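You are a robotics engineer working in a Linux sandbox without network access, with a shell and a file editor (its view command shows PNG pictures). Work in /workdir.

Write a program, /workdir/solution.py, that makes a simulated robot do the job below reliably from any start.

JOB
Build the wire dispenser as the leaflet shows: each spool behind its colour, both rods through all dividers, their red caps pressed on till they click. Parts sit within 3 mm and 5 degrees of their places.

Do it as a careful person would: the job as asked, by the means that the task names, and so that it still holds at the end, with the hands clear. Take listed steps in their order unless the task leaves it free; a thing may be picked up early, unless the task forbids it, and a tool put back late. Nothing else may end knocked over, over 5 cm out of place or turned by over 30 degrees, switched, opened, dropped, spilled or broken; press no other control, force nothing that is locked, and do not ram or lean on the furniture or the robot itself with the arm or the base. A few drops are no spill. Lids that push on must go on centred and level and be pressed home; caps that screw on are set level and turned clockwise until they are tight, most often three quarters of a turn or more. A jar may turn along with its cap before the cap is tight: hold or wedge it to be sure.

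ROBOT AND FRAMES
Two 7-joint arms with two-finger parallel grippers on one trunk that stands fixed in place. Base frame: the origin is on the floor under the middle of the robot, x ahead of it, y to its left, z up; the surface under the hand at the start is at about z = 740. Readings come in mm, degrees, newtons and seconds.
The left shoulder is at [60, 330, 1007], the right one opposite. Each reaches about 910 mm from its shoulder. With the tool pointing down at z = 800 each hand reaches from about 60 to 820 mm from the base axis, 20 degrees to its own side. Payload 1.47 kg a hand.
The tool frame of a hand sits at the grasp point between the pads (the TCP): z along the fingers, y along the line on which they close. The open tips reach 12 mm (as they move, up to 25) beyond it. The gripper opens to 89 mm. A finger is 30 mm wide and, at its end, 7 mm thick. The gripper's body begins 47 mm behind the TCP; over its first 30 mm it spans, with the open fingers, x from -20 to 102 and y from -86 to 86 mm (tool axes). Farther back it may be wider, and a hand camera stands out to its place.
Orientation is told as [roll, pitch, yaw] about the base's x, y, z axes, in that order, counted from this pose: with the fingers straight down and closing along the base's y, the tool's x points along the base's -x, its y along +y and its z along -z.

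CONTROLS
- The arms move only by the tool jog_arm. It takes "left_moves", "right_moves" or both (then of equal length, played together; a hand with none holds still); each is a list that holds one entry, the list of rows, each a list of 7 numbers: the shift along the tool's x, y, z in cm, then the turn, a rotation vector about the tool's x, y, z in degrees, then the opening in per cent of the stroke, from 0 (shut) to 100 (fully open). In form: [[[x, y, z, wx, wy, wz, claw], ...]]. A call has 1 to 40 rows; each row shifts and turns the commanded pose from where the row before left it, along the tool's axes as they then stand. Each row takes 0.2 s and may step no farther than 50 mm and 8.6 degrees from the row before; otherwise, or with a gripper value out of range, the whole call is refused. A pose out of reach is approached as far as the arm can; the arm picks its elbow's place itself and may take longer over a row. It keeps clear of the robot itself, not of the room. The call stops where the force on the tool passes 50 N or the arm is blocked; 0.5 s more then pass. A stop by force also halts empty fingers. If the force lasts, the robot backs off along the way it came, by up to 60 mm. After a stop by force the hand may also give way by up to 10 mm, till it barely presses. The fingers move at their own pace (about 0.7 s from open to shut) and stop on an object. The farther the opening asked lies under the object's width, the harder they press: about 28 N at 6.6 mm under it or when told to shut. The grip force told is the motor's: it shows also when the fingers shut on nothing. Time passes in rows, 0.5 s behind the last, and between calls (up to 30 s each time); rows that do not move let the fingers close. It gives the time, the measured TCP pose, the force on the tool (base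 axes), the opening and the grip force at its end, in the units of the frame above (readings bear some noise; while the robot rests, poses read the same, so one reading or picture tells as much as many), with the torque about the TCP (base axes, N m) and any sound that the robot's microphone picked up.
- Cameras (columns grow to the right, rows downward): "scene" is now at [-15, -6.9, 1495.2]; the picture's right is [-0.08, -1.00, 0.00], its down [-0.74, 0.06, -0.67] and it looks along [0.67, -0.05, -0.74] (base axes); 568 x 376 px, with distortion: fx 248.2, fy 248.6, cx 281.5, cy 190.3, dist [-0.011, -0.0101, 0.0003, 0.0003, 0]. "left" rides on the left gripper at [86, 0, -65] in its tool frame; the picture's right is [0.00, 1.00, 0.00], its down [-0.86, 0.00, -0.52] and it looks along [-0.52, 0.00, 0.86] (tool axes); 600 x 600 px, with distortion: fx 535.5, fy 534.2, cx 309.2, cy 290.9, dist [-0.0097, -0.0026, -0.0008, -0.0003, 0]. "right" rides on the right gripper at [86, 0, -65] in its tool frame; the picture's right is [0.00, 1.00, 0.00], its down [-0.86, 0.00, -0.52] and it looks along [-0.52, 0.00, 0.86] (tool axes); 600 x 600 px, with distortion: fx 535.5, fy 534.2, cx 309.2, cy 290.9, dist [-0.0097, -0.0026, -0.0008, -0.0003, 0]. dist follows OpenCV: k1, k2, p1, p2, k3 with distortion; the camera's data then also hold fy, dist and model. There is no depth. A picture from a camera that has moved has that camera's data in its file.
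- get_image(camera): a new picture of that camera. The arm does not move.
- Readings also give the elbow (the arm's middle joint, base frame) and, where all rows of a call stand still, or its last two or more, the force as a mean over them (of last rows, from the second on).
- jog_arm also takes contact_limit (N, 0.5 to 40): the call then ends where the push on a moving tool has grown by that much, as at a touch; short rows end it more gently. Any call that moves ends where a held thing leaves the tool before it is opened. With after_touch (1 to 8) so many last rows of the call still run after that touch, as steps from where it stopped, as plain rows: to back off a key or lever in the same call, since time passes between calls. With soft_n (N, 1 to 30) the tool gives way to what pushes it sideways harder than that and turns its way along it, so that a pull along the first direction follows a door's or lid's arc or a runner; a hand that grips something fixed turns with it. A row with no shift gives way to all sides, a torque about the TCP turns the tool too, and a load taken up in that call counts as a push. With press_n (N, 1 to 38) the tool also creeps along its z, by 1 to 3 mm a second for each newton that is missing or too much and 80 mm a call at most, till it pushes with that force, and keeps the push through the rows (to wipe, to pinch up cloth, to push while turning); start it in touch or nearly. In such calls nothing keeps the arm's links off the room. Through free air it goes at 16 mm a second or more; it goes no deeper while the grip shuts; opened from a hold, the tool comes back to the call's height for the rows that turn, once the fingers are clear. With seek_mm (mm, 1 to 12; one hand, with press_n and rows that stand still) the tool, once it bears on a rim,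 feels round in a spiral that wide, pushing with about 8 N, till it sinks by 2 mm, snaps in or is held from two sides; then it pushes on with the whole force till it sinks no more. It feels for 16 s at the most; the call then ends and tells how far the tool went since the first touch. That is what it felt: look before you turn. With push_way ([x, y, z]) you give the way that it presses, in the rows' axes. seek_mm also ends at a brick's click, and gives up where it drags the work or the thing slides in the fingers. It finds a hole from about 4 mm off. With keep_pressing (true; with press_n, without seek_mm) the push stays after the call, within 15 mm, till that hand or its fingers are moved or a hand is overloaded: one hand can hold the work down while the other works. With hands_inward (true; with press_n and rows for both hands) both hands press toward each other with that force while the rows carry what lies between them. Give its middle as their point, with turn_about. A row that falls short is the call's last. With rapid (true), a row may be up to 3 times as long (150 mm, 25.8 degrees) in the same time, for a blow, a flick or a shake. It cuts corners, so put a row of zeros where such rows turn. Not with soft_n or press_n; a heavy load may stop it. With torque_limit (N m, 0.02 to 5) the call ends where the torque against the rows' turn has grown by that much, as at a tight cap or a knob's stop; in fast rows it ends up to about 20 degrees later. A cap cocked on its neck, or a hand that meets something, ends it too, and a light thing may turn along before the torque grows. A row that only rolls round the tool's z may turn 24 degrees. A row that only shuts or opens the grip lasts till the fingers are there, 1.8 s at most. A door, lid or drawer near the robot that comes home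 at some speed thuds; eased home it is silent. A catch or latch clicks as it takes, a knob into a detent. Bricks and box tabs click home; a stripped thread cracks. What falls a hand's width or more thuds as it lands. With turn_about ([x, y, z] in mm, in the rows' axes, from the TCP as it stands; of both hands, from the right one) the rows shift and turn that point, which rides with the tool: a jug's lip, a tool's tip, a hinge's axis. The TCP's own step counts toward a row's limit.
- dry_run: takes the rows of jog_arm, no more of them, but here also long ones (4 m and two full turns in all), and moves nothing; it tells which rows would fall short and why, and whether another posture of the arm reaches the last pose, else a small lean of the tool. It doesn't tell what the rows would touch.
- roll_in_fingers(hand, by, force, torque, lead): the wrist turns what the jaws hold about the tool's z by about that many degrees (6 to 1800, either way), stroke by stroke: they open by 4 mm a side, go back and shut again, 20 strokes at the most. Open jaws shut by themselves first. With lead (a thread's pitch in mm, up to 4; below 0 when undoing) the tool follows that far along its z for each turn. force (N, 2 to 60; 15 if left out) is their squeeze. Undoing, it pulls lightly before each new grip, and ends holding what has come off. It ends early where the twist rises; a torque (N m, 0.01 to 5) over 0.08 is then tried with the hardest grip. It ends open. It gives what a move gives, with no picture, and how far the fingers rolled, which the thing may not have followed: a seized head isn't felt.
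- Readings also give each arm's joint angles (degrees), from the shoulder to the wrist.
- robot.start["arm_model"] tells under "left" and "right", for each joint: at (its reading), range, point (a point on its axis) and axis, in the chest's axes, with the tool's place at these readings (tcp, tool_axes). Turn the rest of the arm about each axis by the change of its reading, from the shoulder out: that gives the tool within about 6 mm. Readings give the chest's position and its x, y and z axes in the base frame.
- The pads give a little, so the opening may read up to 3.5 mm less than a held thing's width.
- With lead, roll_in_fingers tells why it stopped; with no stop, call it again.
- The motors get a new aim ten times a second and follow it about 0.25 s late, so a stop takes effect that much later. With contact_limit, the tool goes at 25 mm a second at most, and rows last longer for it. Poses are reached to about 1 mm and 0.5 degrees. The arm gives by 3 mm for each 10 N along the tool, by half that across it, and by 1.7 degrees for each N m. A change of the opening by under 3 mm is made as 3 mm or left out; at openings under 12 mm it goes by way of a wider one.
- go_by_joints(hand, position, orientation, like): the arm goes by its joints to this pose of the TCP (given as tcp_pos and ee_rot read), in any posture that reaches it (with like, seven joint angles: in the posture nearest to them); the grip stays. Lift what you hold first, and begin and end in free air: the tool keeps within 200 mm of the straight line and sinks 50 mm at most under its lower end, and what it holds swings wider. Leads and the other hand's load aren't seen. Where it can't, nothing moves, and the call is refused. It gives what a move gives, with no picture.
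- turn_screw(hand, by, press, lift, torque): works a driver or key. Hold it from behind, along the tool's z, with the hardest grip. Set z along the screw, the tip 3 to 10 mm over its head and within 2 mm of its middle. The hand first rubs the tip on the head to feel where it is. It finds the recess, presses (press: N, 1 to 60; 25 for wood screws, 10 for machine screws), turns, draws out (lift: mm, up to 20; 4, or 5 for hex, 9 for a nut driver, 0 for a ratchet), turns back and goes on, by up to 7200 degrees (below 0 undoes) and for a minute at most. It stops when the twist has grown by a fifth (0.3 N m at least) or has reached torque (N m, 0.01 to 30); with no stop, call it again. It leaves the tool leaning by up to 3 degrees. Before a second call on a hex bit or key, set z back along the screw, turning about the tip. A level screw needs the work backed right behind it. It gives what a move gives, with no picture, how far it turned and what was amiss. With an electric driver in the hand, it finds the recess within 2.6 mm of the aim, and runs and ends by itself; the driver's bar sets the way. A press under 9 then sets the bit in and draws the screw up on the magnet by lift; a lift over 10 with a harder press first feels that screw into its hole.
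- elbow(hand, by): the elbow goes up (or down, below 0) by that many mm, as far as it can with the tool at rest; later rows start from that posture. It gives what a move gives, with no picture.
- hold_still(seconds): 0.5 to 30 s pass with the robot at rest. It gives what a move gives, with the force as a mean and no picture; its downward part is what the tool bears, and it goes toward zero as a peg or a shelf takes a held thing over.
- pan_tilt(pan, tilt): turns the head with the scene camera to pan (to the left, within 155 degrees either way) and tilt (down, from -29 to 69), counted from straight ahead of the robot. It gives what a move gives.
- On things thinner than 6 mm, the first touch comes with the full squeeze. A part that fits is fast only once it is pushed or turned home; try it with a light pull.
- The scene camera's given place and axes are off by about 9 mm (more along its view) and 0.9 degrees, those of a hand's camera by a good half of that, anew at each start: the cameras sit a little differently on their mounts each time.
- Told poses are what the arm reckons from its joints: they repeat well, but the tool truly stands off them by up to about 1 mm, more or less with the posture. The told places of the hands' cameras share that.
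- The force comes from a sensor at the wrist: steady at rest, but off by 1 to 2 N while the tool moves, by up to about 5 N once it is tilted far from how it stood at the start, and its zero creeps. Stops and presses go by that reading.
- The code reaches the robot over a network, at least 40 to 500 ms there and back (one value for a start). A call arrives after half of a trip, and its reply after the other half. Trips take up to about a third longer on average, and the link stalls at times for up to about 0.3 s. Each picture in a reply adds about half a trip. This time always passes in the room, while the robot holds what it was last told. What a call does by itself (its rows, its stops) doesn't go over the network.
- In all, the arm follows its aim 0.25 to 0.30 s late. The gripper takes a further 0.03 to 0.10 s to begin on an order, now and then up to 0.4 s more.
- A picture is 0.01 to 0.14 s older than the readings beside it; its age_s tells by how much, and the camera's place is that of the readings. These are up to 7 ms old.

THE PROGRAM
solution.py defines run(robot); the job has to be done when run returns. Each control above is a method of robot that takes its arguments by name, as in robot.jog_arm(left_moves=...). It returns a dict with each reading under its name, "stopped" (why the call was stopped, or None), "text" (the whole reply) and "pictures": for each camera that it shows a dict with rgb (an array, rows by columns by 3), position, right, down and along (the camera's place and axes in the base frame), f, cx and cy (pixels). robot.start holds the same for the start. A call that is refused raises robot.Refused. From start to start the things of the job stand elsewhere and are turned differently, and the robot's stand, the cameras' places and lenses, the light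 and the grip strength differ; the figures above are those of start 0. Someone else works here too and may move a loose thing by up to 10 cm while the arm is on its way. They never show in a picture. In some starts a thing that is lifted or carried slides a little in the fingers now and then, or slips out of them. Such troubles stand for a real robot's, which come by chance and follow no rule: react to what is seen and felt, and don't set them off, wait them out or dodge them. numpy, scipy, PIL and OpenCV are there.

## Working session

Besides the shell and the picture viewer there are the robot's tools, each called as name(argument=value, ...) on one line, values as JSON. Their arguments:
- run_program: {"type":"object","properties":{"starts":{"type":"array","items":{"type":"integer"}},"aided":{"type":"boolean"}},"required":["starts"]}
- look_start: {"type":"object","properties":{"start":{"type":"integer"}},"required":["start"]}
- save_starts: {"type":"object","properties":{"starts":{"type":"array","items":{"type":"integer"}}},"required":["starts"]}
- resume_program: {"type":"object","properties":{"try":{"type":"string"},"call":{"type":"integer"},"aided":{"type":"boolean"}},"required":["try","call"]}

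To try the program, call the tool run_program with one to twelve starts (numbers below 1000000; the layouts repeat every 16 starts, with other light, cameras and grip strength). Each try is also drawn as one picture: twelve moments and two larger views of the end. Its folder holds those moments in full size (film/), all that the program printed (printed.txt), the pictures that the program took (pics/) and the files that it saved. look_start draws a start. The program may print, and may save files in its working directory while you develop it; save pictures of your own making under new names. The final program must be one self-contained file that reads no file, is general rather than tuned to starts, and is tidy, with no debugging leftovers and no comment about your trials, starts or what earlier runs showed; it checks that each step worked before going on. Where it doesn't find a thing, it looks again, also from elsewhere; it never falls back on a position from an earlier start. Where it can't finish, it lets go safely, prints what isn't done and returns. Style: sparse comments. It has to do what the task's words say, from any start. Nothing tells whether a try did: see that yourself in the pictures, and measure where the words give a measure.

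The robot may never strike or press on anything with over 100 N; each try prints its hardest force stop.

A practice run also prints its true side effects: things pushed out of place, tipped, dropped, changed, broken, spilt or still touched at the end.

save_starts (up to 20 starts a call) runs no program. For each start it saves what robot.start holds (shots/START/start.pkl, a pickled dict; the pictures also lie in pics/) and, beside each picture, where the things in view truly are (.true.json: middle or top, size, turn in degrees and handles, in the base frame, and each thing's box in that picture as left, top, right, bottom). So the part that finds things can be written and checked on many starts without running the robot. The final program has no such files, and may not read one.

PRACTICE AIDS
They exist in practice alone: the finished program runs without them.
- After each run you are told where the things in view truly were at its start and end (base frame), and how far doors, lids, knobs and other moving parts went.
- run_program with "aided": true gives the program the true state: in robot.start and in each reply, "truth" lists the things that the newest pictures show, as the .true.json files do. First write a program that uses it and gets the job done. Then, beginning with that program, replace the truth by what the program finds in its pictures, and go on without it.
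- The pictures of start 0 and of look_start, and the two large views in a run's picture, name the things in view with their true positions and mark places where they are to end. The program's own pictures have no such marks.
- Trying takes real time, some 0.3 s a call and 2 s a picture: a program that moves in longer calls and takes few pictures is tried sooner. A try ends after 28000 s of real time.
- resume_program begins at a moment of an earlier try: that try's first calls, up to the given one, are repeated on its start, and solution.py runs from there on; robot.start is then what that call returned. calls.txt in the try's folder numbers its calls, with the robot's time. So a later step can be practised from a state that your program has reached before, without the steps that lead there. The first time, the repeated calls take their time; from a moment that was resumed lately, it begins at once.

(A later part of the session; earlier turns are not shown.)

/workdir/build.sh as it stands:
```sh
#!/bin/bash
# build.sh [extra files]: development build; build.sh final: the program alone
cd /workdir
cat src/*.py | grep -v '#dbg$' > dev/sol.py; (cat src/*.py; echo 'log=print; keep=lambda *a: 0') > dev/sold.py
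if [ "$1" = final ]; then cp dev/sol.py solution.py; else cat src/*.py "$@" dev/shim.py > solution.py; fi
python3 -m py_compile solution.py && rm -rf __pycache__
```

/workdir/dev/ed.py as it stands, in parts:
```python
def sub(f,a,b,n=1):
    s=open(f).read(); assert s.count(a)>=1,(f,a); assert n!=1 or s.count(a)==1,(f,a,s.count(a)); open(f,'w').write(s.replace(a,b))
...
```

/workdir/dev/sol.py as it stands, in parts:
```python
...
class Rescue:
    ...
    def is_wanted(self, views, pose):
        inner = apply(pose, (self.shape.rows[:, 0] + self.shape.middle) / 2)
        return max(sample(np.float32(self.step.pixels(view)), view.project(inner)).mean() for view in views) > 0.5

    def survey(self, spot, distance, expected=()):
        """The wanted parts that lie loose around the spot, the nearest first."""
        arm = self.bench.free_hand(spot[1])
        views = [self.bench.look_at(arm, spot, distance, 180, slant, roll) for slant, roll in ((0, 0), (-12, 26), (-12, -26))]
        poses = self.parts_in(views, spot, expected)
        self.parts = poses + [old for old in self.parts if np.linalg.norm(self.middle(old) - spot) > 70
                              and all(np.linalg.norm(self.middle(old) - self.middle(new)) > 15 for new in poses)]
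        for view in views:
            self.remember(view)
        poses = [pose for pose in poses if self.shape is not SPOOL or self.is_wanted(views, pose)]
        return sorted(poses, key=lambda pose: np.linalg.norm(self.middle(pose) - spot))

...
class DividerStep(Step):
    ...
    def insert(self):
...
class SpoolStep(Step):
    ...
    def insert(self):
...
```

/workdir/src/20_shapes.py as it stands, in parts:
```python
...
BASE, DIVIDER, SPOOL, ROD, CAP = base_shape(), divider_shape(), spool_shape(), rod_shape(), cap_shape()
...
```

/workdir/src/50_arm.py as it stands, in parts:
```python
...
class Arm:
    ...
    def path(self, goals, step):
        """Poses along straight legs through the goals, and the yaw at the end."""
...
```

```bash
cd /workdir && cat dev/t34.py dev/x_slip.py dev/shim.py dev/rs.sh dev/lg.sh; ls runs | tail -30
```

```text
import sys,re,time; sys.path.insert(0,'/workdir/dev')
from rec import *
import sold as S
S.log=lambda *a: None
def surveys(run):
    """(first pic, step name, state call) of each survey"""
    pic=None; out=[]
    for l in open(f'/workdir/runs/{run}/log.txt'):
        m=re.match(r'== (.*) call (\d+)',l)
        if m: name,call=m[1],int(m[2])
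        m=re.search(r' pic (\d+) (\w+)',l)
        if m: pic=int(m[1])
        if l.startswith('  survey'): out.append((pic-2,name,call,l.strip()))
    return out
class Fake: pass
def setup(run,name,call):
    st=pickle.load(open(f'/workdir/runs/{run}/state_{call}.pkl','rb')); r=Fake(); r.start=dict(st['last'],arm_model=st['model'])
    b=S.Bench(r); vars(b).update(st['job']); b.placed={k:(getattr(S,s),p) for k,(s,p) in st['placed'].items()}
    for a,d in zip(b.rig.arms,st['arms']): a.mount,a.gains=d['mount'],d['gains']
    return b,[s for s in S.steps_for(b) if s.name==name][0]
def views_of(b,sh,pic):
    out=[]
    for c,p,r in sh[pic-1:pic+2]:
        a=getattr(b,c); out.append(S.View(withrgb(p),a.mount,a.gains,[s for h in ('left','right') for s in S.hand_solid(toolpose(r,h),r[h+'_opening'])]))
    return out
if __name__=='__main__':
  for a in sys.argv[1:]:
    run,_,ps=a.partition(':'); sh=shots(run)
    for pic,name,call,line in surveys(run):
        if ps and str(pic) not in ps.split(','): continue
        b,step=setup(run,name,call); r=S.Rescue(step); t=time.time(); vs=views_of(b,sh,pic); r.parts=r.parts_in(vs,vs[0].on_level(vs[0].centre,760)[0],[]); [r.remember(v) for v in vs]
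        print(run,pic,name,[(r.middle(p).round().astype(int).tolist(),round(S.off_vertical(p[:3,1])),round(S.off_vertical(p[:3,2])),bool(r.handy(p)),'W' if r.is_wanted(vs,p) else '-',round(min([o[0] for o in r.options(p)],default=-1),1)) for p in r.parts],round(time.time()-t,1),'s; was',line.count('(['))
# development harness: the fingers open during a carry, so that the recovery runs
_move = Arm.move; _PLAN = {}
def _dropping(arm, *goals, **kw):
    p = _PLAN.get('now')
    if p and arm.shape and goals and apart(arm.aim, goals[-1]) > p['least']:
        p['skip'] -= 1
        if p['skip'] < 0:
            _PLAN['now'] = None
            path, arm.yaw = arm.path(goals, kw.get('step', 42.0)); rows = arm.rows(path)[:36]
            k = min(int(p['at'] * len(rows)), len(rows) - 1); rows = rows[:k + 2]
            for r in rows[k:]: r[6] = (arm.width + 14) / STROKE * 100
            rows += [[0] * 6 + [rows[-1][6]]]
            arm.rig.call('jog_arm', **{arm.name + '_moves': [rows]}); arm.take_aim(arm.pose)
            log('DROPPED'); _move(arm, opening=0.0, rest=4)
    return _move(arm, *goals, **kw)
Arm.move = _dropping
_carry = carry_out
def carry_out(step):
    rng = _PLAN.setdefault('rng', np.random.default_rng(int(abs(step.bench.left.mount[0, 3]) * 1000) + SEED))
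    if step.name == STOP: raise SystemExit_()
    _PLAN['now'] = dict(skip=int(rng.choice(SKIPS)), at=rng.uniform(0.1, 0.9), least=50) if any(w in step.name for w in WHICH) else None
    _carry(step)
class SystemExit_(Exception): pass
_run0 = run
def run(robot):
    try: _run0(robot)
    except SystemExit_: pass

# ---- development shim
import pickle as _pk, time as _time
_LOG = open('log.txt', 'w')
np.set_printoptions(precision=2, suppress=True, linewidth=170)
def log(*a): print(' '.join(str(x) for x in a).replace('np.float64', ''), file=_LOG, flush=True)
_SH = dict(BASE=BASE, DIVIDER=DIVIDER, SPOOL=SPOOL, ROD=ROD, CAP=CAP); _NM = {v: k for k, v in _SH.items()}
_STATE = globals().get('_STATE')
def snapshot(job, *tag):
    n = job.rig.robot.n; log('==', *tag, 'call', n)
    st = dict(n=n, model=job.rig.robot.start['arm_model'], job={k: v for k, v in vars(job).items() if k not in ('rig', 'left', 'right', 'placed', 'sighted', 'prepare')},
              placed={k: (_NM[s], p) for k, (s, p) in job.placed.items()},
              arms=[{k: (_NM.get(v) if k == 'shape' else v) for k, v in vars(a).items() if k not in ('rig', 'chain')} for a in job.rig.arms], last={k: v for k, v in job.rig.last.items() if k != 'pictures'})
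    _pk.dump(st, open(f'state_{n}.pkl', 'wb'))
def restore(job):
    if not _STATE: return False
    vars(job).update(_STATE['job']); job.placed = {k: (_SH[s], p) for k, (s, p) in _STATE['placed'].items()}
    for a, d in zip(job.rig.arms, _STATE['arms']):
        vars(a).update(d); a.shape = _SH.get(a.shape)
        if _STATE['at'] != _STATE['n']: a.take_aim(a.pose); a.claw = 0.0 if a.read('grip_force') > 10 else min(a.opening, STROKE)
    return True
_KEPT = [0]
def keep(tag, views, shape, pose, parts):
    _KEPT[0] += 1; ims = []
    for v in views:
        im = (np.clip(v.rgb / np.percentile(v.rgb, 99.5), 0, 1) ** 0.75 * 255).astype(np.uint8)
        for sh, at, so, good in ([(Group(parts, (BASE, DIVIDER)), np.eye(4), shape.solid(pose, 3), (0, 255, 255))] if parts else []) + [(shape, pose, solids_of(parts), (0, 255, 0))]:
            P, T = visible_edges(sh, v, at, so)
            if not len(P): continue
            _, _, found, off = find_edges(sh, v, at, P, T, 3)
            for q, ok in zip(v.project(apply(at, P)), found & (abs(off) < 1.3)):
                cv2.circle(im, tuple(int(c) for c in np.round(q * 16)), 14, good if ok else (255, 0, 255), -1, cv2.LINE_AA, 4)
        ims.append(im)
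    cv2.imwrite(f'k{_KEPT[0]:03d}_{tag}.jpg', np.hstack(ims)[..., ::-1], [cv2.IMWRITE_JPEG_QUALITY, 88]); log(f'      k{_KEPT[0]:03d}')
class _Rec:
    def __init__(s, robot):
        s._r = robot; s.start = robot.start; s.Refused = robot.Refused; s.n = 0; s.pics = 0
        
        if _STATE: s.start = dict(_STATE['last'], **{k: v for k, v in robot.start.items() if k != 'pictures'}); s.start['arm_model'] = _STATE['model']; s.n = _STATE['at']
        s._f = open('replies.pkl', 'wb'); s._dump('start', {}, s.start)
    def _dump(s, name, kw, r):
        r = dict(r)
        if r.get('pictures'): r['pictures'] = {c: {k: v for k, v in p.items() if k != 'rgb'} for c, p in r['pictures'].items()}
        _pk.dump((name, kw, r), s._f); s._f.flush()
    def __getattr__(s, name):
        def f(**kw):
            r = getattr(s._r, name)(**kw); s.n += 1; s._dump(name, kw, r)
            if name == 'get_image':
                s.pics += 1; log(f'  #{s.n} pic {s.pics}', kw['camera'])
            elif 'time_s' in r:
                for h in ('left', 'right'):
                    if h + '_moves' in kw or kw.get('hand') == h:
                        ex = [l for l in r['text'].split('\n') if not l.startswith(('left_', 'right_', 'chest', 'head', 'time_s', 'stops so')) and 'joints allow' not in l]
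                        log(f'  #{s.n} {h[0]}', r[h+'_tcp_pos'], r[h+'_ee_rot'], 'F', r[h+'_ft_force'], 'op', r[h+'_opening'], r[h+'_grip_force'], 'elb', [int(x) for x in r[h+'_elbow']], 'j7', int(r[h+'_joint angles'][6]), 't', r['time_s'], ' | '.join(ex)[:230])
            return r
        return f
_run = run
def run(robot):
    try: _run(_Rec(robot))
    except Exception as e:
        import traceback; log(traceback.format_exc()); print('FAILED', repr(e))
        if not isinstance(e, Trouble): raise
#!/bin/bash
# rs.sh run [from]: the story of the recoveries
W=150 /workdir/dev/lg.sh $1 "== ${2:-divider 1}" | grep '^==\|survey\|hold\|  !\|set down\|near\|FAILED\|Error' | sed 's/np.True_/T/g; s/False/F/g; s/True/T/g; s/a part slipped out of the//' | awk '{if($0==p)n++; else {if(n)print "   x" n+1; n=0; print}; p=$0}' | cut -c1-${C:-110}
#!/bin/bash
# lg.sh run 'from' 'to' : compact log
sed -n "/$2/,/${3:-ZZZZ}/p" /workdir/runs/$1/log.txt | grep -v ' pic \|register\|^      k\|^sighted' | sed 's/ elb \[[^]]*\] j7 [-0-9]* t [0-9.]*//; s/the force on the tool changed by as much.*/TOUCH/; s/, / /g; s/hardest press of base trunk or arm so far/HP/' | cut -c1-${W:-200}
016_start22
016_start26
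017_start18
018_start18
019_start18
020_start17
020_start19
020_start24
020_start26
020_start27
020_start7
021_start7
022_start28
022_start29
022_start30
022_start31
022_start32
022_start33
022_start34
022_start35
022_start36
022_start37
023_start16
023_start19
023_start20
023_start27
024_start16
024_start19
024_start20
024_start27
```

```bash
cd /workdir && ./build.sh && (timeout 560 python3 dev/t34.py 023_start16 023_start19 > /tmp/a.txt 2>&1 & timeout 560 python3 dev/t34.py 023_start20 023_start27 > /tmp/b.txt 2>&1; wait); cat /tmp/a.txt /tmp/b.txt | cut -c1-230
```

```text
023_start20 20 divider 1 [([647, 153, 759], 23, 67, False, 'W', np.float64(3.9)), ([698, 274, 787], 90, 0, True, 'W', np.float64(0.6)), ([698, 312, 787], 90, 0, True, 'W', np.float64(0.5))] 21.2 s; was 3
023_start20 23 divider 1 [([647, 153, 759], 23, 67, False, 'W', np.float64(3.9)), ([698, 276, 786], 88, 178, False, 'W', np.float64(23.0))] 13.7 s; was 2
023_start20 28 divider 1 [([432, 61, 781], 90, 0, True, 'W', np.float64(0.4))] 6.2 s; was 1
023_start20 45 divider 2 [([619, 128, 802], 79, 11, False, 'W', np.float64(5.1))] 14.4 s; was 1
023_start20 48 divider 2 [([618, 130, 802], 76, 14, False, 'W', np.float64(5.2))] 14.4 s; was 1
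023_start20 53 divider 2 [([432, 59, 744], 0, 90, False, 'W', np.float64(3.4))] 8.0 s; was 1
023_start20 58 divider 2 [([432, -59, 781], 90, 0, True, 'W', np.float64(0.4))] 7.4 s; was 1
023_start20 75 divider 3 [([698, 349, 787], 89, 1, True, 'W', np.float64(0.6)), ([682, 172, 753], 11, 101, False, 'W', np.float64(15.9)), ([698, 387, 787], 87, 3, True, 'W', np.float64(0.8))] 20.6 s; was 3
023_start20 78 divider 3 [([682, 172, 753], 11, 100, False, 'W', np.float64(15.9))] 13.4 s; was 1
023_start20 83 divider 3 [([433, 59, 744], 0, 90, False, 'W', np.float64(3.4))] 8.0 s; was 1
023_start20 88 divider 3 [([447, 118, 744], 0, 90, False, 'W', np.float64(3.3))] 8.6 s; was 1
023_start20 93 divider 3 [([432, 1, 781], 90, 0, True, 'W', np.float64(0.5))] 8.6 s; was 1
023_start20 110 divider 4 [([514, 177, 744], 0, 90, False, 'W', np.float64(3.5))] 52.5 s; was 2
023_start20 113 divider 4 [([514, 177, 744], 0, 90, False, 'W', np.float64(3.5))] 14.6 s; was 1
023_start20 118 divider 4 [([433, 60, 781], 90, 0, True, 'W', np.float64(0.4))] 12.1 s; was 1
023_start20 135 divider 5 [([688, 281, 762], 0, 90, False, 'W', np.float64(2.9)), ([698, 423, 787], 89, 1, True, 'W', np.float64(0.2))] 18.8 s; was 2
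023_start20 138 divider 5 [([687, 282, 762], 0, 90, False, 'W', np.float64(3.0))] 11.9 s; was 1
023_start20 143 divider 5 [([432, 60, 781], 90, 0, True, 'W', np.float64(0.4))] 9.6 s; was 1
023_start20 160 divider 6 [([697, 364, 761], 0, 90, False, 'W', np.float64(3.0))] 15.8 s; was 1
023_start20 163 divider 6 [([696, 365, 762], 0, 90, False, 'W', np.float64(3.1))] 13.6 s; was 1
023_start20 168 divider 6 [([431, 60, 781], 90, 0, True, 'W', np.float64(0.4))] 12.0 s; was 1
023_start27 30 divider 3 [([656, 28, 752], 14, 104, False, 'W', np.float64(15.8)), ([699, 200, 786], 89, 1, True, 'W', np.float64(0.2)), ([594, -83, 786], 105, 165, False, 'W', np.float64(21.5))] 22.8 s; was 2
023_start27 33 divider 3 [([656, 27, 752], 14, 104, False, 'W', np.float64(14.8))] 13.5 s; was 1
023_start27 38 divider 3 [([434, -92, 743], 0, 90, False, 'W', np.float64(2.7))] 8.9 s; was 1
023_start27 43 divider 3 [([433, -211, 780], 90, 0, True, 'W', np.float64(0.2))] 7.4 s; was 1
023_start27 60 divider 4 [([682, 10, 755], 18, 72, False, 'W', np.float64(4.5))] 20.3 s; was 1
023_start27 63 divider 4 [([682, 10, 755], 18, 72, False, 'W', np.float64(4.6))] 15.2 s; was 1
023_start27 68 divider 4 [([433, -90, 780], 90, 0, True, 'W', np.float64(0.4))] 12.2 s; was 1
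023_start27 85 divider 5 [([678, 106, 761], 0, 90, False, 'W', np.float64(2.8)), ([692, 258, 797], 90, 177, False, 'W', np.float64(22.2))] 20.1 s; was 2
023_start27 88 divider 5 [([678, 106, 761], 0, 90, False, 'W', np.float64(2.8))] 11.8 s; was 1
023_start27 93 divider 5 [([434, -90, 780], 90, 0, True, 'W', np.float64(0.4))] 8.4 s; was 1
023_start27 110 divider 6 [([664, 158, 761], 0, 90, False, 'W', np.float64(2.9))] 16.0 s; was 1
023_start27 113 divider 6 [([664, 158, 761], 0, 90, False, 'W', np.float64(2.9))] 11.0 s; was 1
023_start27 118 divider 6 [([432, -90, 780], 89, 1, True, 'W', np.float64(0.4))] 13.2 s; was 1
```

```bash
cd /workdir && cat /tmp/a.txt | cut -c1-230; wc -l /tmp/a.txt
```

```text
0 /tmp/a.txt
```

```bash
cd /workdir && (timeout 560 python3 -u dev/t34.py 023_start16 > /tmp/a.txt 2>&1 & timeout 560 python3 -u dev/t34.py 023_start19 > /tmp/b.txt 2>&1; wait); cat /tmp/a.txt /tmp/b.txt | sed 's/np.float64//g' | cut -c1-200
```

```text
023_start16 25 divider 2 [([717, 88, 781], 90, 0, True, 'W', (2.3)), ([699, 213, 787], 89, 1, True, 'W', (0.2)), ([826, -70, 802], 87, 174, False, 'W', -1)] 52.2 s; was 2
023_start16 42 divider 3 [([633, -72, 765], 0, 90, False, 'W', (16.8)), ([598, -4, 781], 25, 115, False, 'W', (inf))] 17.3 s; was 1
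023_start16 45 divider 3 [([632, -73, 766], 0, 90, False, 'W', (15.0))] 14.6 s; was 1
023_start16 50 divider 3 [([434, -100, 743], 0, 90, False, 'W', (3.4))] 10.6 s; was 1
023_start16 55 divider 3 [([435, 20, 781], 90, 0, True, 'W', (0.5))] 9.9 s; was 1
023_start16 72 divider 4 [([667, 83, 753], 14, 104, False, 'W', (14.0)), ([606, -5, 757], 3, 89, False, 'W', (inf))] 19.6 s; was 1
023_start16 75 divider 4 [([667, 83, 753], 14, 104, False, 'W', (11.9))] 12.9 s; was 1
023_start16 80 divider 4 [([435, -100, 781], 89, 1, True, 'W', (0.4))] 7.5 s; was 1
023_start16 97 divider 5 [([618, -108, 798], 64, 154, False, 'W', (19.0))] 53.2 s; was 1
023_start16 100 divider 5 [([618, -109, 798], 63, 153, False, 'W', (18.9))] 17.6 s; was 0
023_start19 20 divider 1 [([718, 100, 758], 18, 89, False, 'W', (17.5)), ([748, 262, 787], 89, 1, True, 'W', (3.3)), ([748, 226, 787], 89, 2, True, 'W', (2.6)), ([748, 300, 787], 88, 2, True, 'W', (2.
023_start19 23 divider 1 [([718, 100, 758], 19, 89, False, 'W', (17.5)), ([748, 227, 787], 87, 3, True, 'W', (1.9))] 14.6 s; was 2
023_start19 28 divider 1 [([484, 9, 744], 0, 90, False, 'W', (3.6))] 7.6 s; was 1
023_start19 33 divider 1 [([483, -110, 781], 90, 0, True, 'W', (0.3))] 6.2 s; was 1
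023_start19 55 divider 3 [([721, 120, 756], 18, 72, False, 'W', (4.2)), ([743, 291, 794], 88, 178, False, 'W', (42.9))] 17.8 s; was 2
023_start19 58 divider 3 [([721, 120, 756], 18, 72, False, 'W', (4.2))] 18.8 s; was 1
023_start19 63 divider 3 [([483, 11, 781], 90, 0, True, 'W', (0.4))] 10.8 s; was 1
023_start19 80 divider 4 [([659, 48, 802], 77, 13, False, 'W', (7.4))] 47.8 s; was 0
023_start19 97 divider 5 [([742, 234, 761], 1, 90, False, 'W', (12.3)), ([828, 117, 873], 81, 134, False, 'W', -1), ([659, 50, 808], 85, 175, False, 'W', (inf))] 19.2 s; was 1
023_start19 100 divider 5 [([741, 234, 762], 0, 90, False, 'W', (12.8))] 12.5 s; was 1
023_start19 105 divider 5 [([483, 10, 744], 0, 90, False, 'W', (3.6))] 9.4 s; was 1
023_start19 110 divider 5 [([484, -109, 781], 90, 0, True, 'W', (0.3))] 10.6 s; was 1
023_start19 133 divider 6 [([734, 263, 781], 90, 180, False, '-', (23.2)), ([732, 233, 781], 91, 179, False, '-', (29.0))] 35.9 s; was 0
023_start19 136 divider 6 [([659, 44, 802], 80, 10, False, 'W', (6.6)), ([736, 153, 775], 33, 123, False, '-', (18.8)), ([860, 39, 790], 75, 162, False, 'W', (21.4))] 56.3 s; was 0
023_start19 139 divider 6 [] 22.6 s; was 0
023_start19 142 divider 6 [] 20.9 s; was 0
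023_start19 145 divider 6 [] 9.3 s; was 0
023_start19 148 divider 6 [([659, 45, 802], 80, 10, False, 'W', (6.8))] 18.4 s; was 1
023_start19 151 divider 6 [([659, 46, 802], 78, 12, False, 'W', (6.9)), ([635, -57, 777], 107, 163, False, 'W', (26.9))] 14.4 s; was 1
023_start19 154 divider 6 [([617, -21, 820], 86, 174, False, 'W', (26.7))] 27.3 s; was 0
023_start19 157 divider 6 [([858, -35, 787], 68, 153, False, '-', (22.2))] 36.3 s; was 0
023_start19 160 divider 6 [([593, 14, 782], 91, 173, False, '-', (inf))] 22.7 s; was 0
023_start19 163 divider 6 [] 17.4 s; was 0
023_start19 166 divider 6 [] 11.1 s; was 0
023_start19 180 divider 6 [([863, 52, 791], 91, 174, False, 'W', (inf)), ([734, 233, 781], 89, 179, False, '-', (28.5)), ([634, 88, 805], 81, 154, False, 'W', (20.0)), ([734, 264, 781], 89, 179, False
```

```bash
cd /workdir && cat dev/ed.py && python3 - <<'E'
import sys; sys.path.insert(0,'dev')
from ed import *
sub(R,"if self.shape is not SPOOL or self.is_wanted(views, pose)]","if self.shape is ROD or self.is_wanted(views, pose)]")
E
cat > /tmp/cfg.py <<'E'
SEED, STOP, WHICH, SKIPS = 2, 'none', ['spool', 'rod'], [0, 1, 1, 1, 2]
E
./build.sh dev/x_slip.py /tmp/cfg.py; cat resume.sh; grep '^==' runs/022_start28/log.txt
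```

```text
def sub(f,a,b,n=1):
    s=open(f).read(); assert s.count(a)>=1,(f,a); assert n!=1 or s.count(a)==1,(f,a,s.count(a)); open(f,'w').write(s.replace(a,b))
G,S,V,F,T,A,B,R,J=['/workdir/src/'+x+'.py' for x in '10_geom 20_shapes 30_view 40_find 45_stray 50_arm 60_bench 65_rescue 70_job'.split()]
#!/bin/bash
# resume.sh run call [extra files]: development build that starts from the last saved state before that call
cd /workdir; r=$1; n=$2; shift; shift
python3 - $r $n > /tmp/state.py <<'P'
import sys,glob,pickle
r,n=sys.argv[1],int(sys.argv[2])
k=max(m for m in (int(f.split('_')[-1][:-4]) for f in glob.glob(f'runs/{r}/state_*.pkl')) if m<=n)
print('import pickle as _p\n_STATE = _p.loads(%r); _STATE["at"] = %d' % (open(f'runs/{r}/state_{k}.pkl','rb').read(), n))
P
./build.sh "$@" /tmp/state.py
== divider 1 call 58
== divider 2 call 91
== divider 3 call 121
== divider 4 call 158
== divider 5 call 229
== divider 6 call 261
== the red spool call 294
== the yellow spool call 329
== the green spool call 360
== the blue spool call 392
== the black spool call 422
== the rear rod call 453
== the front rod call 497
== the cap of the rear rod call 539
== the cap of the front rod call 592
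```

run_program(starts=[16,19,20,27])

```text
start 16: the program ran to its end; ended at 1748 s after 934 calls; force stops 0; side effects: disp spool red was dropped, not set down; disp spool yellow was dropped, not set down; disp spool green was dropped, not set down; picture: runs/025_start16/film.png
truly, at the start (base frame, mm): plywood divider middle [698.0, 323.0, 787.0], turned -90.0 degrees; plywood divider middle [698.0, 286.0, 787.0], turned -90.0 degrees; plywood divider middle [698.0, 249.0, 787.0], turned -90.0 degrees; plywood divider middle [698.0, 212.0, 787.0], turned -90.0 degrees; plywood divider middle [698.0, 175.0, 787.0], turned -90.0 degrees; plywood divider middle [698.0, 138.0, 787.0], turned -90.0 degrees; red spool middle [699.0, -410.0, 771.0], turned -180.0 degrees; yellow spool middle [699.0, -260.0, 771.0], turned -180.0 degrees; green spool middle [699.0, -460.0, 771.0], turned -180.0 degrees; blue spool middle [699.0, -310.0, 771.0], turned -180.0 degrees; black spool middle [699.0, -360.0, 771.0], turned -180.0 degrees; locking rod middle [497.0, -355.0, 761.0], turned 0.0 degrees; locking rod middle [539.0, -355.0, 761.0], turned -180.0 degrees; rod cap middle [503.0, 200.0, 758.0], turned -173.0 degrees; rod cap middle [547.0, 200.0, 758.0], turned -173.0 degrees; dispenser base middle [588.0, -70.0, 751.0], turned -90.0 degrees
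truly, at the end (base frame, mm): plywood divider middle [588.0, -158.0, 789.0], turned -90.0 degrees; plywood divider middle [586.0, -124.0, 794.0], turned -90.0 degrees; plywood divider middle [588.0, -86.0, 789.0], turned -90.0 degrees; plywood divider middle [588.0, -52.0, 789.0], turned -90.0 degrees; plywood divider middle [588.0, -17.0, 789.0], turned -90.0 degrees; plywood divider middle [588.0, 18.0, 789.0], turned -90.0 degrees; red spool middle [588.0, 0.0, 792.0], turned 0.0 degrees; yellow spool middle [588.0, -35.0, 792.0], turned 0.0 degrees; green spool middle [588.0, -69.0, 792.0], turned 0.0 degrees; blue spool middle [587.0, -104.0, 796.0], turned -156.0 degrees; black spool middle [587.0, -141.0, 796.0], turned 180.0 degrees; locking rod middle [496.0, -355.0, 761.0], turned 0.0 degrees; locking rod middle [617.0, -225.0, 805.0], turned -139.0 degrees; rod cap middle [434.0, -38.0, 748.0], turned 7.0 degrees; rod cap middle [584.0, 99.0, 748.0], turned 180.0 degrees; dispenser base middle [588.0, -70.0, 751.0], turned -90.0 degrees
TROUBLE the red spool a part slipped out of the right hand
TROUBLE the yellow spool a part slipped out of the right hand
TROUBLE the green spool a part slipped out of the right hand
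TROUBLE the blue spool a part slipped out of the right hand
TROUBLE the black spool a part slipped out of the right hand
TROUBLE the rear rod a part slipped out of the right hand
TROUBLE the front rod a part slipped out of the right hand
TROUBLE the cap of the rear rod a part slipped out of the left hand
TROUBLE the cap of the rear rod the right hand did not get where it was sent
TROUBLE the cap of the rear rod the right hand did not get where it was sent
TROUBLE the cap of the rear rod the right hand did not get where it was sent
Not done: the cap of the rear rod, the cap of the front rod (the right hand did not get where it was sent).

start 19: the program ran to its end; ended at 3559 s after 2040 calls; force stops 0; side effects: disp divider on the floor; disp divider on the floor; disp rod on the floor; disp spool green was dropped, not set down; disp spool yellow was dropped, not set down; disp spool black was dropped, not set down; picture: runs/025_start19/film.png
truly, at the start (base frame, mm): plywood divider middle [748.0, 373.0, 787.0], turned -90.0 degrees; plywood divider middle [748.0, 336.0, 787.0], turned -90.0 degrees; plywood divider middle [748.0, 299.0, 787.0], turned -90.0 degrees; plywood divider middle [748.0, 262.0, 787.0], turned -90.0 degrees; plywood divider middle [748.0, 225.0, 787.0], turned -90.0 degrees; plywood divider middle [748.0, 188.0, 787.0], turned -90.0 degrees; red spool middle [749.0, -360.0, 771.0], turned -180.0 degrees; yellow spool middle [749.0, -210.0, 771.0], turned -180.0 degrees; green spool middle [749.0, -410.0, 771.0], turned -180.0 degrees; blue spool middle [749.0, -260.0, 771.0], turned -180.0 degrees; black spool middle [749.0, -310.0, 771.0], turned -180.0 degrees; locking rod middle [547.0, -305.0,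 761.0], turned 0.0 degrees; locking rod middle [589.0, -305.0, 761.0], turned -180.0 degrees; rod cap middle [553.0, 250.0, 758.0], turned -173.0 degrees
truly, at the end (base frame, mm): plywood divider middle [462.0, -15.0, 776.0], turned -82.0 degrees; plywood divider middle [638.0, -1.0, 789.0], turned 90.0 degrees; plywood divider middle [639.0, 33.0, 789.0], turned -90.0 degrees; plywood divider middle [639.0, 68.0, 789.0], turned -90.0 degrees; red spool middle [638.0, 51.0, 792.0], turned 0.0 degrees; yellow spool middle [639.0, 16.0, 792.0], turned 0.0 degrees; green spool middle [634.0, -28.0, 785.0], turned 15.0 degrees; blue spool middle [646.0, -68.0, 787.0], turned 112.0 degrees; black spool middle [641.0, -168.0, 765.0], turned 0.0 degrees; locking rod middle [487.0, -53.0, 790.0], turned -117.0 degrees; rod cap middle [553.0, 250.0, 758.0], turned -173.0 degrees; rod cap middle [597.0, 250.0, 758.0], turned -173.0 degrees
TROUBLE divider 3 a part slipped out of the left hand
TROUBLE divider 5 a part slipped out of the left hand
TROUBLE divider 5 a part slipped out of the left hand
TROUBLE the red spool a part slipped out of the right hand
TROUBLE the yellow spool a part slipped out of the right hand
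TROUBLE the green spool a part slipped out of the right hand
TROUBLE the blue spool a part slipped out of the right hand
TROUBLE the black spool a part slipped out of the right hand
TROUBLE the rear rod a part slipped out of the right hand
TROUBLE the front rod a part slipped out of the right hand
TROUBLE the front rod the part was not found
TROUBLE the front rod the part was not found
TROUBLE the front rod the part was not found
Not done: the front rod, the cap of the rear rod, the cap of the front rod (the part was not found).

start 20: the program ran to its end; ended at 1619 s after 938 calls; force stops 0; side effects: none; picture: runs/025_start20/film.png
truly, at the start (base frame, mm): plywood divider middle [698.0, 423.0, 787.0], turned -90.0 degrees; plywood divider middle [698.0, 386.0, 787.0], turned -90.0 degrees; plywood divider middle [698.0, 349.0, 787.0], turned -90.0 degrees; plywood divider middle [698.0, 312.0, 787.0], turned -90.0 degrees; plywood divider middle [698.0, 275.0, 787.0], turned -90.0 degrees; plywood divider middle [698.0, 238.0, 787.0], turned -90.0 degrees; red spool middle [699.0, -310.0, 771.0], turned -180.0 degrees; yellow spool middle [699.0, -160.0, 771.0], turned -180.0 degrees; green spool middle [699.0, -360.0, 771.0], turned -180.0 degrees; blue spool middle [699.0, -210.0, 771.0], turned -180.0 degrees; black spool middle [699.0, -260.0, 771.0], turned -180.0 degrees; locking rod middle [497.0, -255.0, 761.0], turned 0.0 degrees; locking rod middle [539.0, -255.0, 761.0], turned -180.0 degrees; rod cap middle [503.0, 300.0, 758.0], turned -173.0 degrees; rod cap middle [547.0, 300.0, 758.0], turned -173.0 degrees
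truly, at the end (base frame, mm): plywood divider middle [579.0, -115.0, 789.0], turned -94.0 degrees; plywood divider middle [581.0, -81.0, 789.0], turned -94.0 degrees; plywood divider middle [583.0, -46.0, 789.0], turned -94.0 degrees; plywood divider middle [585.0, -12.0, 789.0], turned -94.0 degrees; plywood divider middle [587.0, 23.0, 789.0], turned -94.0 degrees; plywood divider middle [590.0, 57.0, 789.0], turned -94.0 degrees; red spool middle [588.0, 40.0, 792.0], turned -4.0 degrees; yellow spool middle [586.0, 5.0, 792.0], turned -4.0 degrees; green spool middle [585.0, -29.0, 792.0], turned 176.0 degrees; blue spool middle [583.0, -63.0, 792.0], turned 176.0 degrees; black spool middle [580.0, -98.0, 792.0], turned 176.0 degrees; locking rod middle [496.0, -255.0, 761.0], turned 0.0 degrees; locking rod middle [540.0, -253.0, 761.0], turned 180.0 degrees; rod cap middle [503.0, 300.0, 758.0], turned -173.0 degrees; rod cap middle [580.0, 162.0, 748.0], turned 48.0 degrees; dispenser base middle [584.0, -29.0, 751.0], turned -94.0 degrees
TROUBLE the red spool a part slipped out of the right hand
TROUBLE the yellow spool a part slipped out of the right hand
TROUBLE the green spool a part slipped out of the right hand
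TROUBLE the blue spool a part slipped out of the right hand
TROUBLE the black spool a part slipped out of the right hand
TROUBLE the rear rod a part slipped out of the right hand
TROUBLE the front rod a part slipped out of the right hand
TROUBLE the cap of the rear rod a part slipped out of the left hand
TROUBLE the cap of the rear rod the base is not where it was
TROUBLE the cap of the rear rod the base is not where it was
TROUBLE the cap of the rear rod the base is not where it was
Not done: the cap of the rear rod, the cap of the front rod (the base is not where it was).

start 27: the program ran to its end; ended at 1859 s after 1032 calls; force stops 0; side effects: none; picture: runs/025_start27/film.png
truly, at the start (base frame, mm): plywood divider middle [698.0, 273.0, 787.0], turned -90.0 degrees; plywood divider middle [698.0, 236.0, 787.0], turned -90.0 degrees; plywood divider middle [698.0, 199.0, 787.0], turned -90.0 degrees; plywood divider middle [698.0, 161.0, 787.0], turned -90.0 degrees; plywood divider middle [698.0, 124.0, 787.0], turned -90.0 degrees; plywood divider middle [698.0, 87.0, 787.0], turned -90.0 degrees; red spool middle [699.0, -460.0, 771.0], turned 180.0 degrees; yellow spool middle [699.0, -310.0, 771.0], turned -180.0 degrees; green spool middle [699.0, -510.0, 771.0], turned -180.0 degrees; blue spool middle [699.0, -360.0, 771.0], turned -180.0 degrees; black spool middle [699.0, -410.0, 771.0], turned 180.0 degrees; locking rod middle [497.0, -405.0, 761.0], turned 0.0 degrees; locking rod middle [539.0, -405.0, 761.0], turned -180.0 degrees; rod cap middle [503.0, 150.0, 758.0], turned -173.0 degrees; rod cap middle [547.0, 150.0, 758.0], turned -173.0 degrees; dispenser base middle [588.0, -120.0, 751.0], turned -90.0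 degrees
truly, at the end (base frame, mm): plywood divider middle [588.0, -207.0, 789.0], turned -90.0 degrees; plywood divider middle [588.0, -173.0, 789.0], turned -90.0 degrees; plywood divider middle [588.0, -138.0, 789.0], turned -90.0 degrees; plywood divider middle [588.0, -103.0, 789.0], turned -90.0 degrees; plywood divider middle [589.0, -68.0, 789.0], turned -90.0 degrees; plywood divider middle [589.0, -33.0, 789.0], turned -90.0 degrees; red spool middle [589.0, -50.0, 792.0], turned 0.0 degrees; yellow spool middle [701.0, -166.0, 757.0], turned 26.0 degrees; green spool middle [699.0, -510.0, 771.0], turned -180.0 degrees; blue spool middle [699.0, -360.0, 771.0], turned -180.0 degrees; black spool middle [699.0, -410.0, 771.0], turned 180.0 degrees; locking rod middle [497.0, -405.0, 761.0], turned 0.0 degrees; locking rod middle [539.0, -405.0, 761.0], turned -180.0 degrees; rod cap middle [503.0, 150.0, 758.0], turned -173.0 degrees; rod cap middle [547.0, 150.0, 758.0], turned -173.0 degrees; dispenser base middle [588.0, -120.0, 751.0], turned -90.0 degrees
TROUBLE the red spool a part slipped out of the right hand
TROUBLE the yellow spool a part slipped out of the right hand
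TROUBLE the yellow spool the part was not found
TROUBLE the yellow spool the left hand did not get where it was sent
TROUBLE the yellow spool the part was not found
TROUBLE the yellow spool the part was not found
Not done: the yellow spool, the green spool, the blue spool, the black spool, the rear rod, the front rod, the cap of the rear rod, the cap of the front rod (the part was not found).
```

```bash
cd /workdir && C=150 dev/rs.sh 025_start19 | head -90
```

```text
== divider 1 call 61
  near [747.81 187.64 746.1    0.04  -0.07   0.2 ] 0.79
== divider 2 call 100
  near [748.14 224.49 747.8    0.01  -0.1    0.18] 0.82
== divider 3 call 130
  near [748.31 261.42 748.57  -0.1   -0.13   0.1 ] 0.83
  !! Slipped(' left hand')
  survey [([629.3 -10.0 802.7] 89 F)]
  survey [([629.1 -11.1 802.8] 91 F)]
  hold 0.4 right 8 0.0 [629.04 -10.56 851.77  -0.14   0.99 179.14]
  set down [482.81 -49.46 739.59   0.     0.    90.16] 0.0
  survey [([483.8 -48.6 781.4] 89 T)]
  near [483.75 -49.78 740.63   0.16  -0.02 -89.94] 0.92
== divider 4 call 230
  near [747.54 298.76 745.94  -0.01  -0.02   0.14] 0.88
== divider 5 call 271
  near [747.53 335.92 744.94  -0.02   0.01   0.12] 0.81
  !! Slipped(' left hand')
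  survey [([747.4 373.4 786.5] 90 T) ([746.0 337.4 786.5] 89 T)]
  near [745.8  336.19 744.84   0.12   0.13  -0.19] 0.79
  !! Slipped(' left hand')
== divider 6 call 322
  near [748.32 373.38 747.64   0.23  -0.09   0.2 ] 0.82
== the red spool call 356
  near [ 749.42 -357.63  770.19   -0.37   -0.      0.39] 0.97
  !! Slipped(' right hand')
  survey [([685.4 -156.5 764.4] 90 T)]
  near [ 684.47 -156.55  763.49   -0.14    0.     -1.13] 0.96
== the yellow spool call 417
  near [ 748.69 -207.67  769.81   -0.33   -0.      0.25] 1.0
  !! Slipped(' right hand')
  survey [([808.9 -64.4 764.1] 94 T)]
  near [808.01 -63.62 764.23  -0.41  -0.     0.62] 0.99
== the green spool call 481
  near [ 749.48 -407.72  769.8    -0.29   -0.      0.34] 0.97
  !! Slipped(' right hand')
  survey [([627.4 -187.9 757.2] 10 F)]
  survey [([627.3 -187.7 756.8] 11 F)]
  hold 4.4 right 50 3 [ 627.97 -191.33  780.51    7.6   -10.49  139.39]
  set down [482.35 -48.18 764.59   0.     0.   179.94] 0.0
  survey [([480.9 -49.3 764.6] 90 T)]
  near [480.67 -49.45 763.61  -0.12   0.    -0.68] 0.99
== the blue spool call 581
  near [ 748.95 -257.45  769.97   -0.53    0.     -0.78] 0.99
  !! Slipped(' right hand')
  survey [([706.7 -235.7 760.9] 19 F)]
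  survey [([706.2 -235.3 760.1] 19 F)]
  hold 2.2 right 50 2 [ 706.7  -235.31  779.37    2.05    0.01 -179.48]
  set down [482.46 -48.19 764.59   0.     0.   179.92] 0.0
  survey [([483.4 -48.7 764.9] 90 T)]
  near [483.08 -48.8  763.8   -0.17   0.    -0.18] 0.96
== the black spool call 678
  near [ 749.2  -307.85  769.98   -0.29   -0.      0.29] 0.97
  !! Slipped(' right hand')
  survey [([659.8 -188.0 765.7] 90 T)]
  near [ 658.8  -187.67  763.1    -0.03   -0.      1.31] 0.86
== the rear rod call 735
  near [ 592.39 -393.35  759.56   -0.05   -0.      1.06] 0.84
  !! Slipped(' right hand')
  survey [([662.7 -183.1 775.1] 90 F) ([662.9 -188.7 751.3] 92 F)]
  survey [([660.5 -183.5 788.1] 82 F)]
  hold 1.6 right 6 0.0 [ 660.66 -191.96  806.12    6.      6.14  -88.51]
  set down [ 484.02 -140.61  747.59    0.      0.      0.17] 0.0
  survey []
   x2
  near [ 548.04 -393.84  759.52   -0.1    -0.      0.31] 0.84
== the front rod call 927
  near [ 483.58 -138.29  759.57    0.      0.      7.54] 0.22
  ! the part is not where it was seen
  near [ 489.56 -145.96  759.58    0.     -0.     -5.45] 0.22
  ! the part is not where it was seen
  near [ 480.67 -138.02  759.57    0.      0.      9.9 ] 0.17
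  ! the part is not where it was seen
  near [ 671.91 -237.58  759.58    0.      0.      3.19] 0.1
  ! the part is not where it was seen
  near [ 489.7  -145.    759.58    0.     -0.     -7.5 ] 0.29
  ! the part is not where it was seen
  survey [([664.3 -126.0 805.3] 79 F)]
  survey [([663.4 -126.5 806.6] 78 F)]
  hold 3.1 right 6 1.1666666666666667 [ 666.21 -170.38  817.03    8.7     9.28  -86.03]
  set down [ 482.22 -139.15  747.59    0.      0.      0.21] 0.0
  !! Slipped(' right hand')
  survey []
  near [ 488.15 -146.46  759.58   -0.02   -0.     11.92] 0.21
  ! the part is not where it was seen
  near [ 496.12 -145.5   759.59    0.01   -0.     -2.59] 0.22
  ! the part is not where it was seen
  near [ 492.   -146.05  759.59   -0.05   -0.01   13.  ] 0.21
  ! the part is not where it was seen
  near [ 495.38 -153.05  759.57    0.02   -0.     -4.89] 0.29
```

View /workdir/runs/025_start19/film.png

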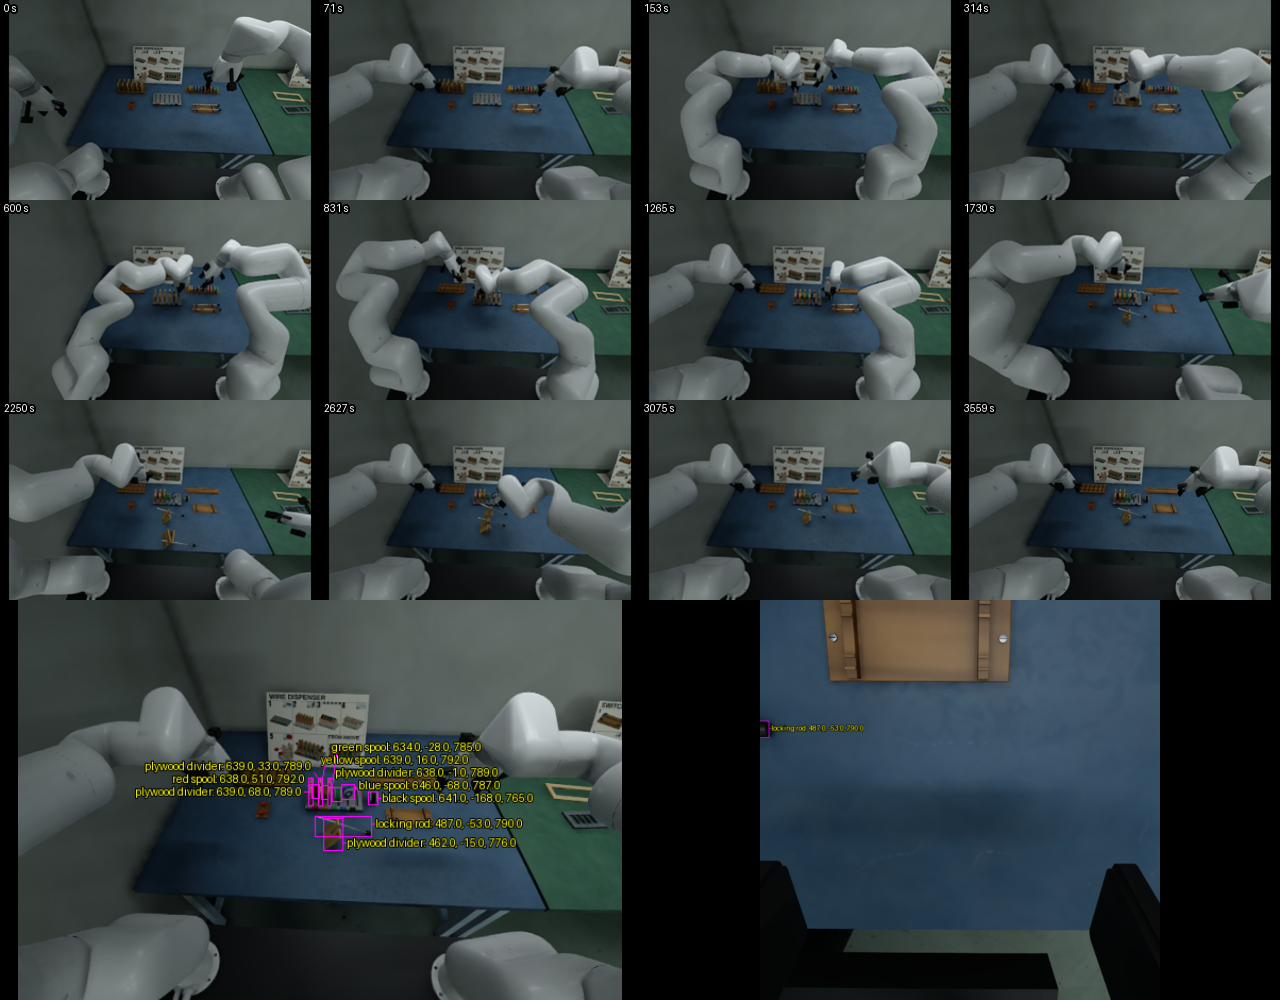

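```bash
cd /workdir && C=170 dev/rs.sh 025_start27 'the yellow' | head -60; W=170 dev/lg.sh 025_start27 '== the yellow' | grep -n 'guess' | head -30
```

```text
== the yellow spool call 312
  near [ 699.27 -310.78  770.14   -0.4    -0.      0.14] 0.99
  !! Slipped(' right hand')
  survey [([701.9 -166.1 755.8] 11 F)]
  survey [([701.3 -166.3 756.2] 11 F)]
  no hold
  survey []
  survey [([701.5 -166.2 756.3] 11 F)]
  survey [([701.6 -166.3 756.4] 11 F)]
  no hold
  survey []
   x3
  survey [([701.8 -166.2 756.6] 11 F)]
  survey [([701.5 -166.3 756.4] 11 F)]
  no hold
  survey []
   x5
  !! Trouble('the part was not found')
  survey [([701.7 -166.1 756.1] 11 F)]
  survey [([701.4 -166.4 756.4] 11 F)]
  no hold
  survey []
  survey [([701.4 -166.1 756.3] 11 F)]
  survey [([701.4 -166.1 756.5] 11 F)]
  no hold
  survey []
   x3
  survey [([702.0 -166.3 756.6] 11 F)]
  survey [([701.5 -166.3 756.1] 11 F)]
  no hold
  survey []
   x4
  !! Trouble('the left hand did not get where it was sent')
  survey [([701.7 -166.2 756.3] 11 F)]
  survey [([701.5 -166.3 756.6] 11 F)]
  no hold
  survey []
  survey [([701.6 -166.1 756.0] 11 F)]
  survey [([701.5 -166.3 756.6] 11 F)]
  no hold
  survey []
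   x3
  survey [([701.8 -166.3 756.5] 11 F)]
  survey [([701.5 -166.4 756.0] 11 F)]
  no hold
  survey []
   x5
  !! Trouble('the part was not found')
  survey [([701.8 -166.1 756.2] 11 F)]
  survey [([701.5 -166.4 756.3] 11 F)]
  no hold
  survey []
  survey [([701.6 -166.0 755.8] 10 F)]
  survey [([701.5 -166.3 756.3] 11 F)]
  no hold
  survey []
   x3
  survey [([701.9 -166.1 756.6] 11 F)]
  survey [([701.6 -166.6 756.3] 11 F)]
  no hold
29:   guess 0.89 [ 700. -361.  770.] tilt 90.0 low 5.8
30:   guess 0.88 [ 700. -361.  770.] tilt 90.0 low 5.8
31:   guess 0.85 [ 702. -166.  756.] tilt 12.0 low -0.5
32:   guess 0.85 [ 702. -166.  756.] tilt 12.0 low -0.6
33:   guess 0.84 [ 702. -166.  756.] tilt 12.0 low -0.6
34:   guess 0.85 [ 702. -166.  756.] tilt 11.0 low -0.5
35:   guess 0.84 [ 702. -166.  756.] tilt 12.0 low -0.6
36:   guess 0.46 [ 800. -163.  796.] tilt 72.0 low 29.7
37:   guess 0.38 [ 792. -170.  807.] tilt 21.0 low 47.7
38:   guess 0.85 [ 702. -166.  756.] tilt 12.0 low -0.6
39:   guess 0.85 [ 702. -166.  756.] tilt 11.0 low -0.5
40:   guess 0.45 [ 806. -106.  802.] tilt 69.0 low 34.7
41:   guess 0.43 [802. -94. 799.] tilt 85.0 low 34.3
47:   guess 0.81 [ 701. -166.  756.] tilt 11.0 low 0.2
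48:   guess 0.82 [ 701. -166.  756.] tilt 11.0 low 0.2
49:   guess 0.8 [ 701. -166.  756.] tilt 11.0 low 0.2
50:   guess 0.81 [ 701. -166.  756.] tilt 11.0 low 0.2
51:   guess 0.81 [ 701. -166.  756.] tilt 11.0 low 0.2
52:   guess 0.36 [ 800. -166.  782.] tilt 8.0 low 27.1
53:   guess 0.8 [ 701. -166.  756.] tilt 11.0 low 0.2
79:   guess 0.89 [ 700. -411.  770.] tilt 90.0 low 6.0
80:   guess 0.89 [ 700. -361.  770.] tilt 90.0 low 5.8
81:   guess 0.88 [ 700. -511.  770.] tilt 90.0 low 5.8
82:   guess 0.89 [ 700. -411.  770.] tilt 90.0 low 5.9
83:   guess 0.77 [ 700. -509.  769.] tilt 86.0 low 3.9
84:   guess 0.88 [ 700. -361.  770.] tilt 90.0 low 5.8
90:   guess 0.87 [ 700. -361.  770.] tilt 90.0 low 6.2
91:   guess 0.84 [ 700. -411.  770.] tilt 90.0 low 6.2
92:   guess 0.85 [ 700. -411.  770.] tilt 90.0 low 6.3
93:   guess 0.87 [ 700. -361.  770.] tilt 90.0 low 6.2
```

```bash
cd /workdir && cat dev/km.py; grep -n -B3 -A2 'no hold' runs/025_start27/log.txt | head -12; ls runs/025_start27/k*survey* | head -3
```

```text
import sys,cv2,numpy as np,glob
# km.py run scale cols k-numbers...
run,sc,cols=sys.argv[1],float(sys.argv[2]),int(sys.argv[3]); ims=[]
for k in sys.argv[4:]:
    if k[0]=='p':
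        f=glob.glob(f'/workdir/runs/{run}/pics/{int(k[1:]):03d}_*.png')[0]; im=cv2.imread(f); im=(np.clip(im/np.percentile(im,99.5),0,1)**0.75*255).astype(np.uint8); im=cv2.resize(im,(600,600))
    else: im=cv2.imread(glob.glob(f'/workdir/runs/{run}/k{int(k):03d}_*.jpg')[0])
    for x in range(0,im.shape[1],600):
        t=im[:,x:x+600].copy(); cv2.putText(t,k,(4,20),0,0.7,(0,255,255),2); ims.append(t)
while len(ims)%cols: ims.append(ims[0]*0)
im=np.vstack([np.hstack(ims[i:i+cols]) for i in range(0,len(ims),cols)])
cv2.imwrite('/workdir/pics/m1.png',cv2.resize(im,None,fx=sc,fy=sc,interpolation=cv2.INTER_AREA))
550-   guess 0.8 [ 701. -166.  756.] tilt 11.0 low 0.2
551-  survey [([701.3, -166.3, 756.2], 11, False)]
552-      k035
553:  no hold
554-  #349 r [608.8, -410.1, 1058.7] [0.1, 30.9, 179.9] F [0.6, 0.1, -0.3] op 88.4 0.0 elb [80, -332, 1304] j7 -15 t 555.3 
555-  #350 pic 98 right
--
643-   guess 0.34 [ 798. -171.  792.] tilt 7.0 low 37.4
644-  survey [([701.6, -166.3, 756.4], 11, False)]
645-      k037
646:  no hold
647-  #398 r [627.8, -475.1, 1025.3] [-2.9, 29.8, 177.9] F [0.9, 0.4, -0.5] op 88.4 0.0 elb [122, -344, 1296] j7 -28 t 641.4 
runs/025_start27/k027_survey.jpg
runs/025_start27/k034_survey.jpg
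runs/025_start27/k035_survey.jpg
```

```bash
cd /workdir && python3 dev/km.py 025_start27 0.6 3 34 35
```

```text
(no output)
```

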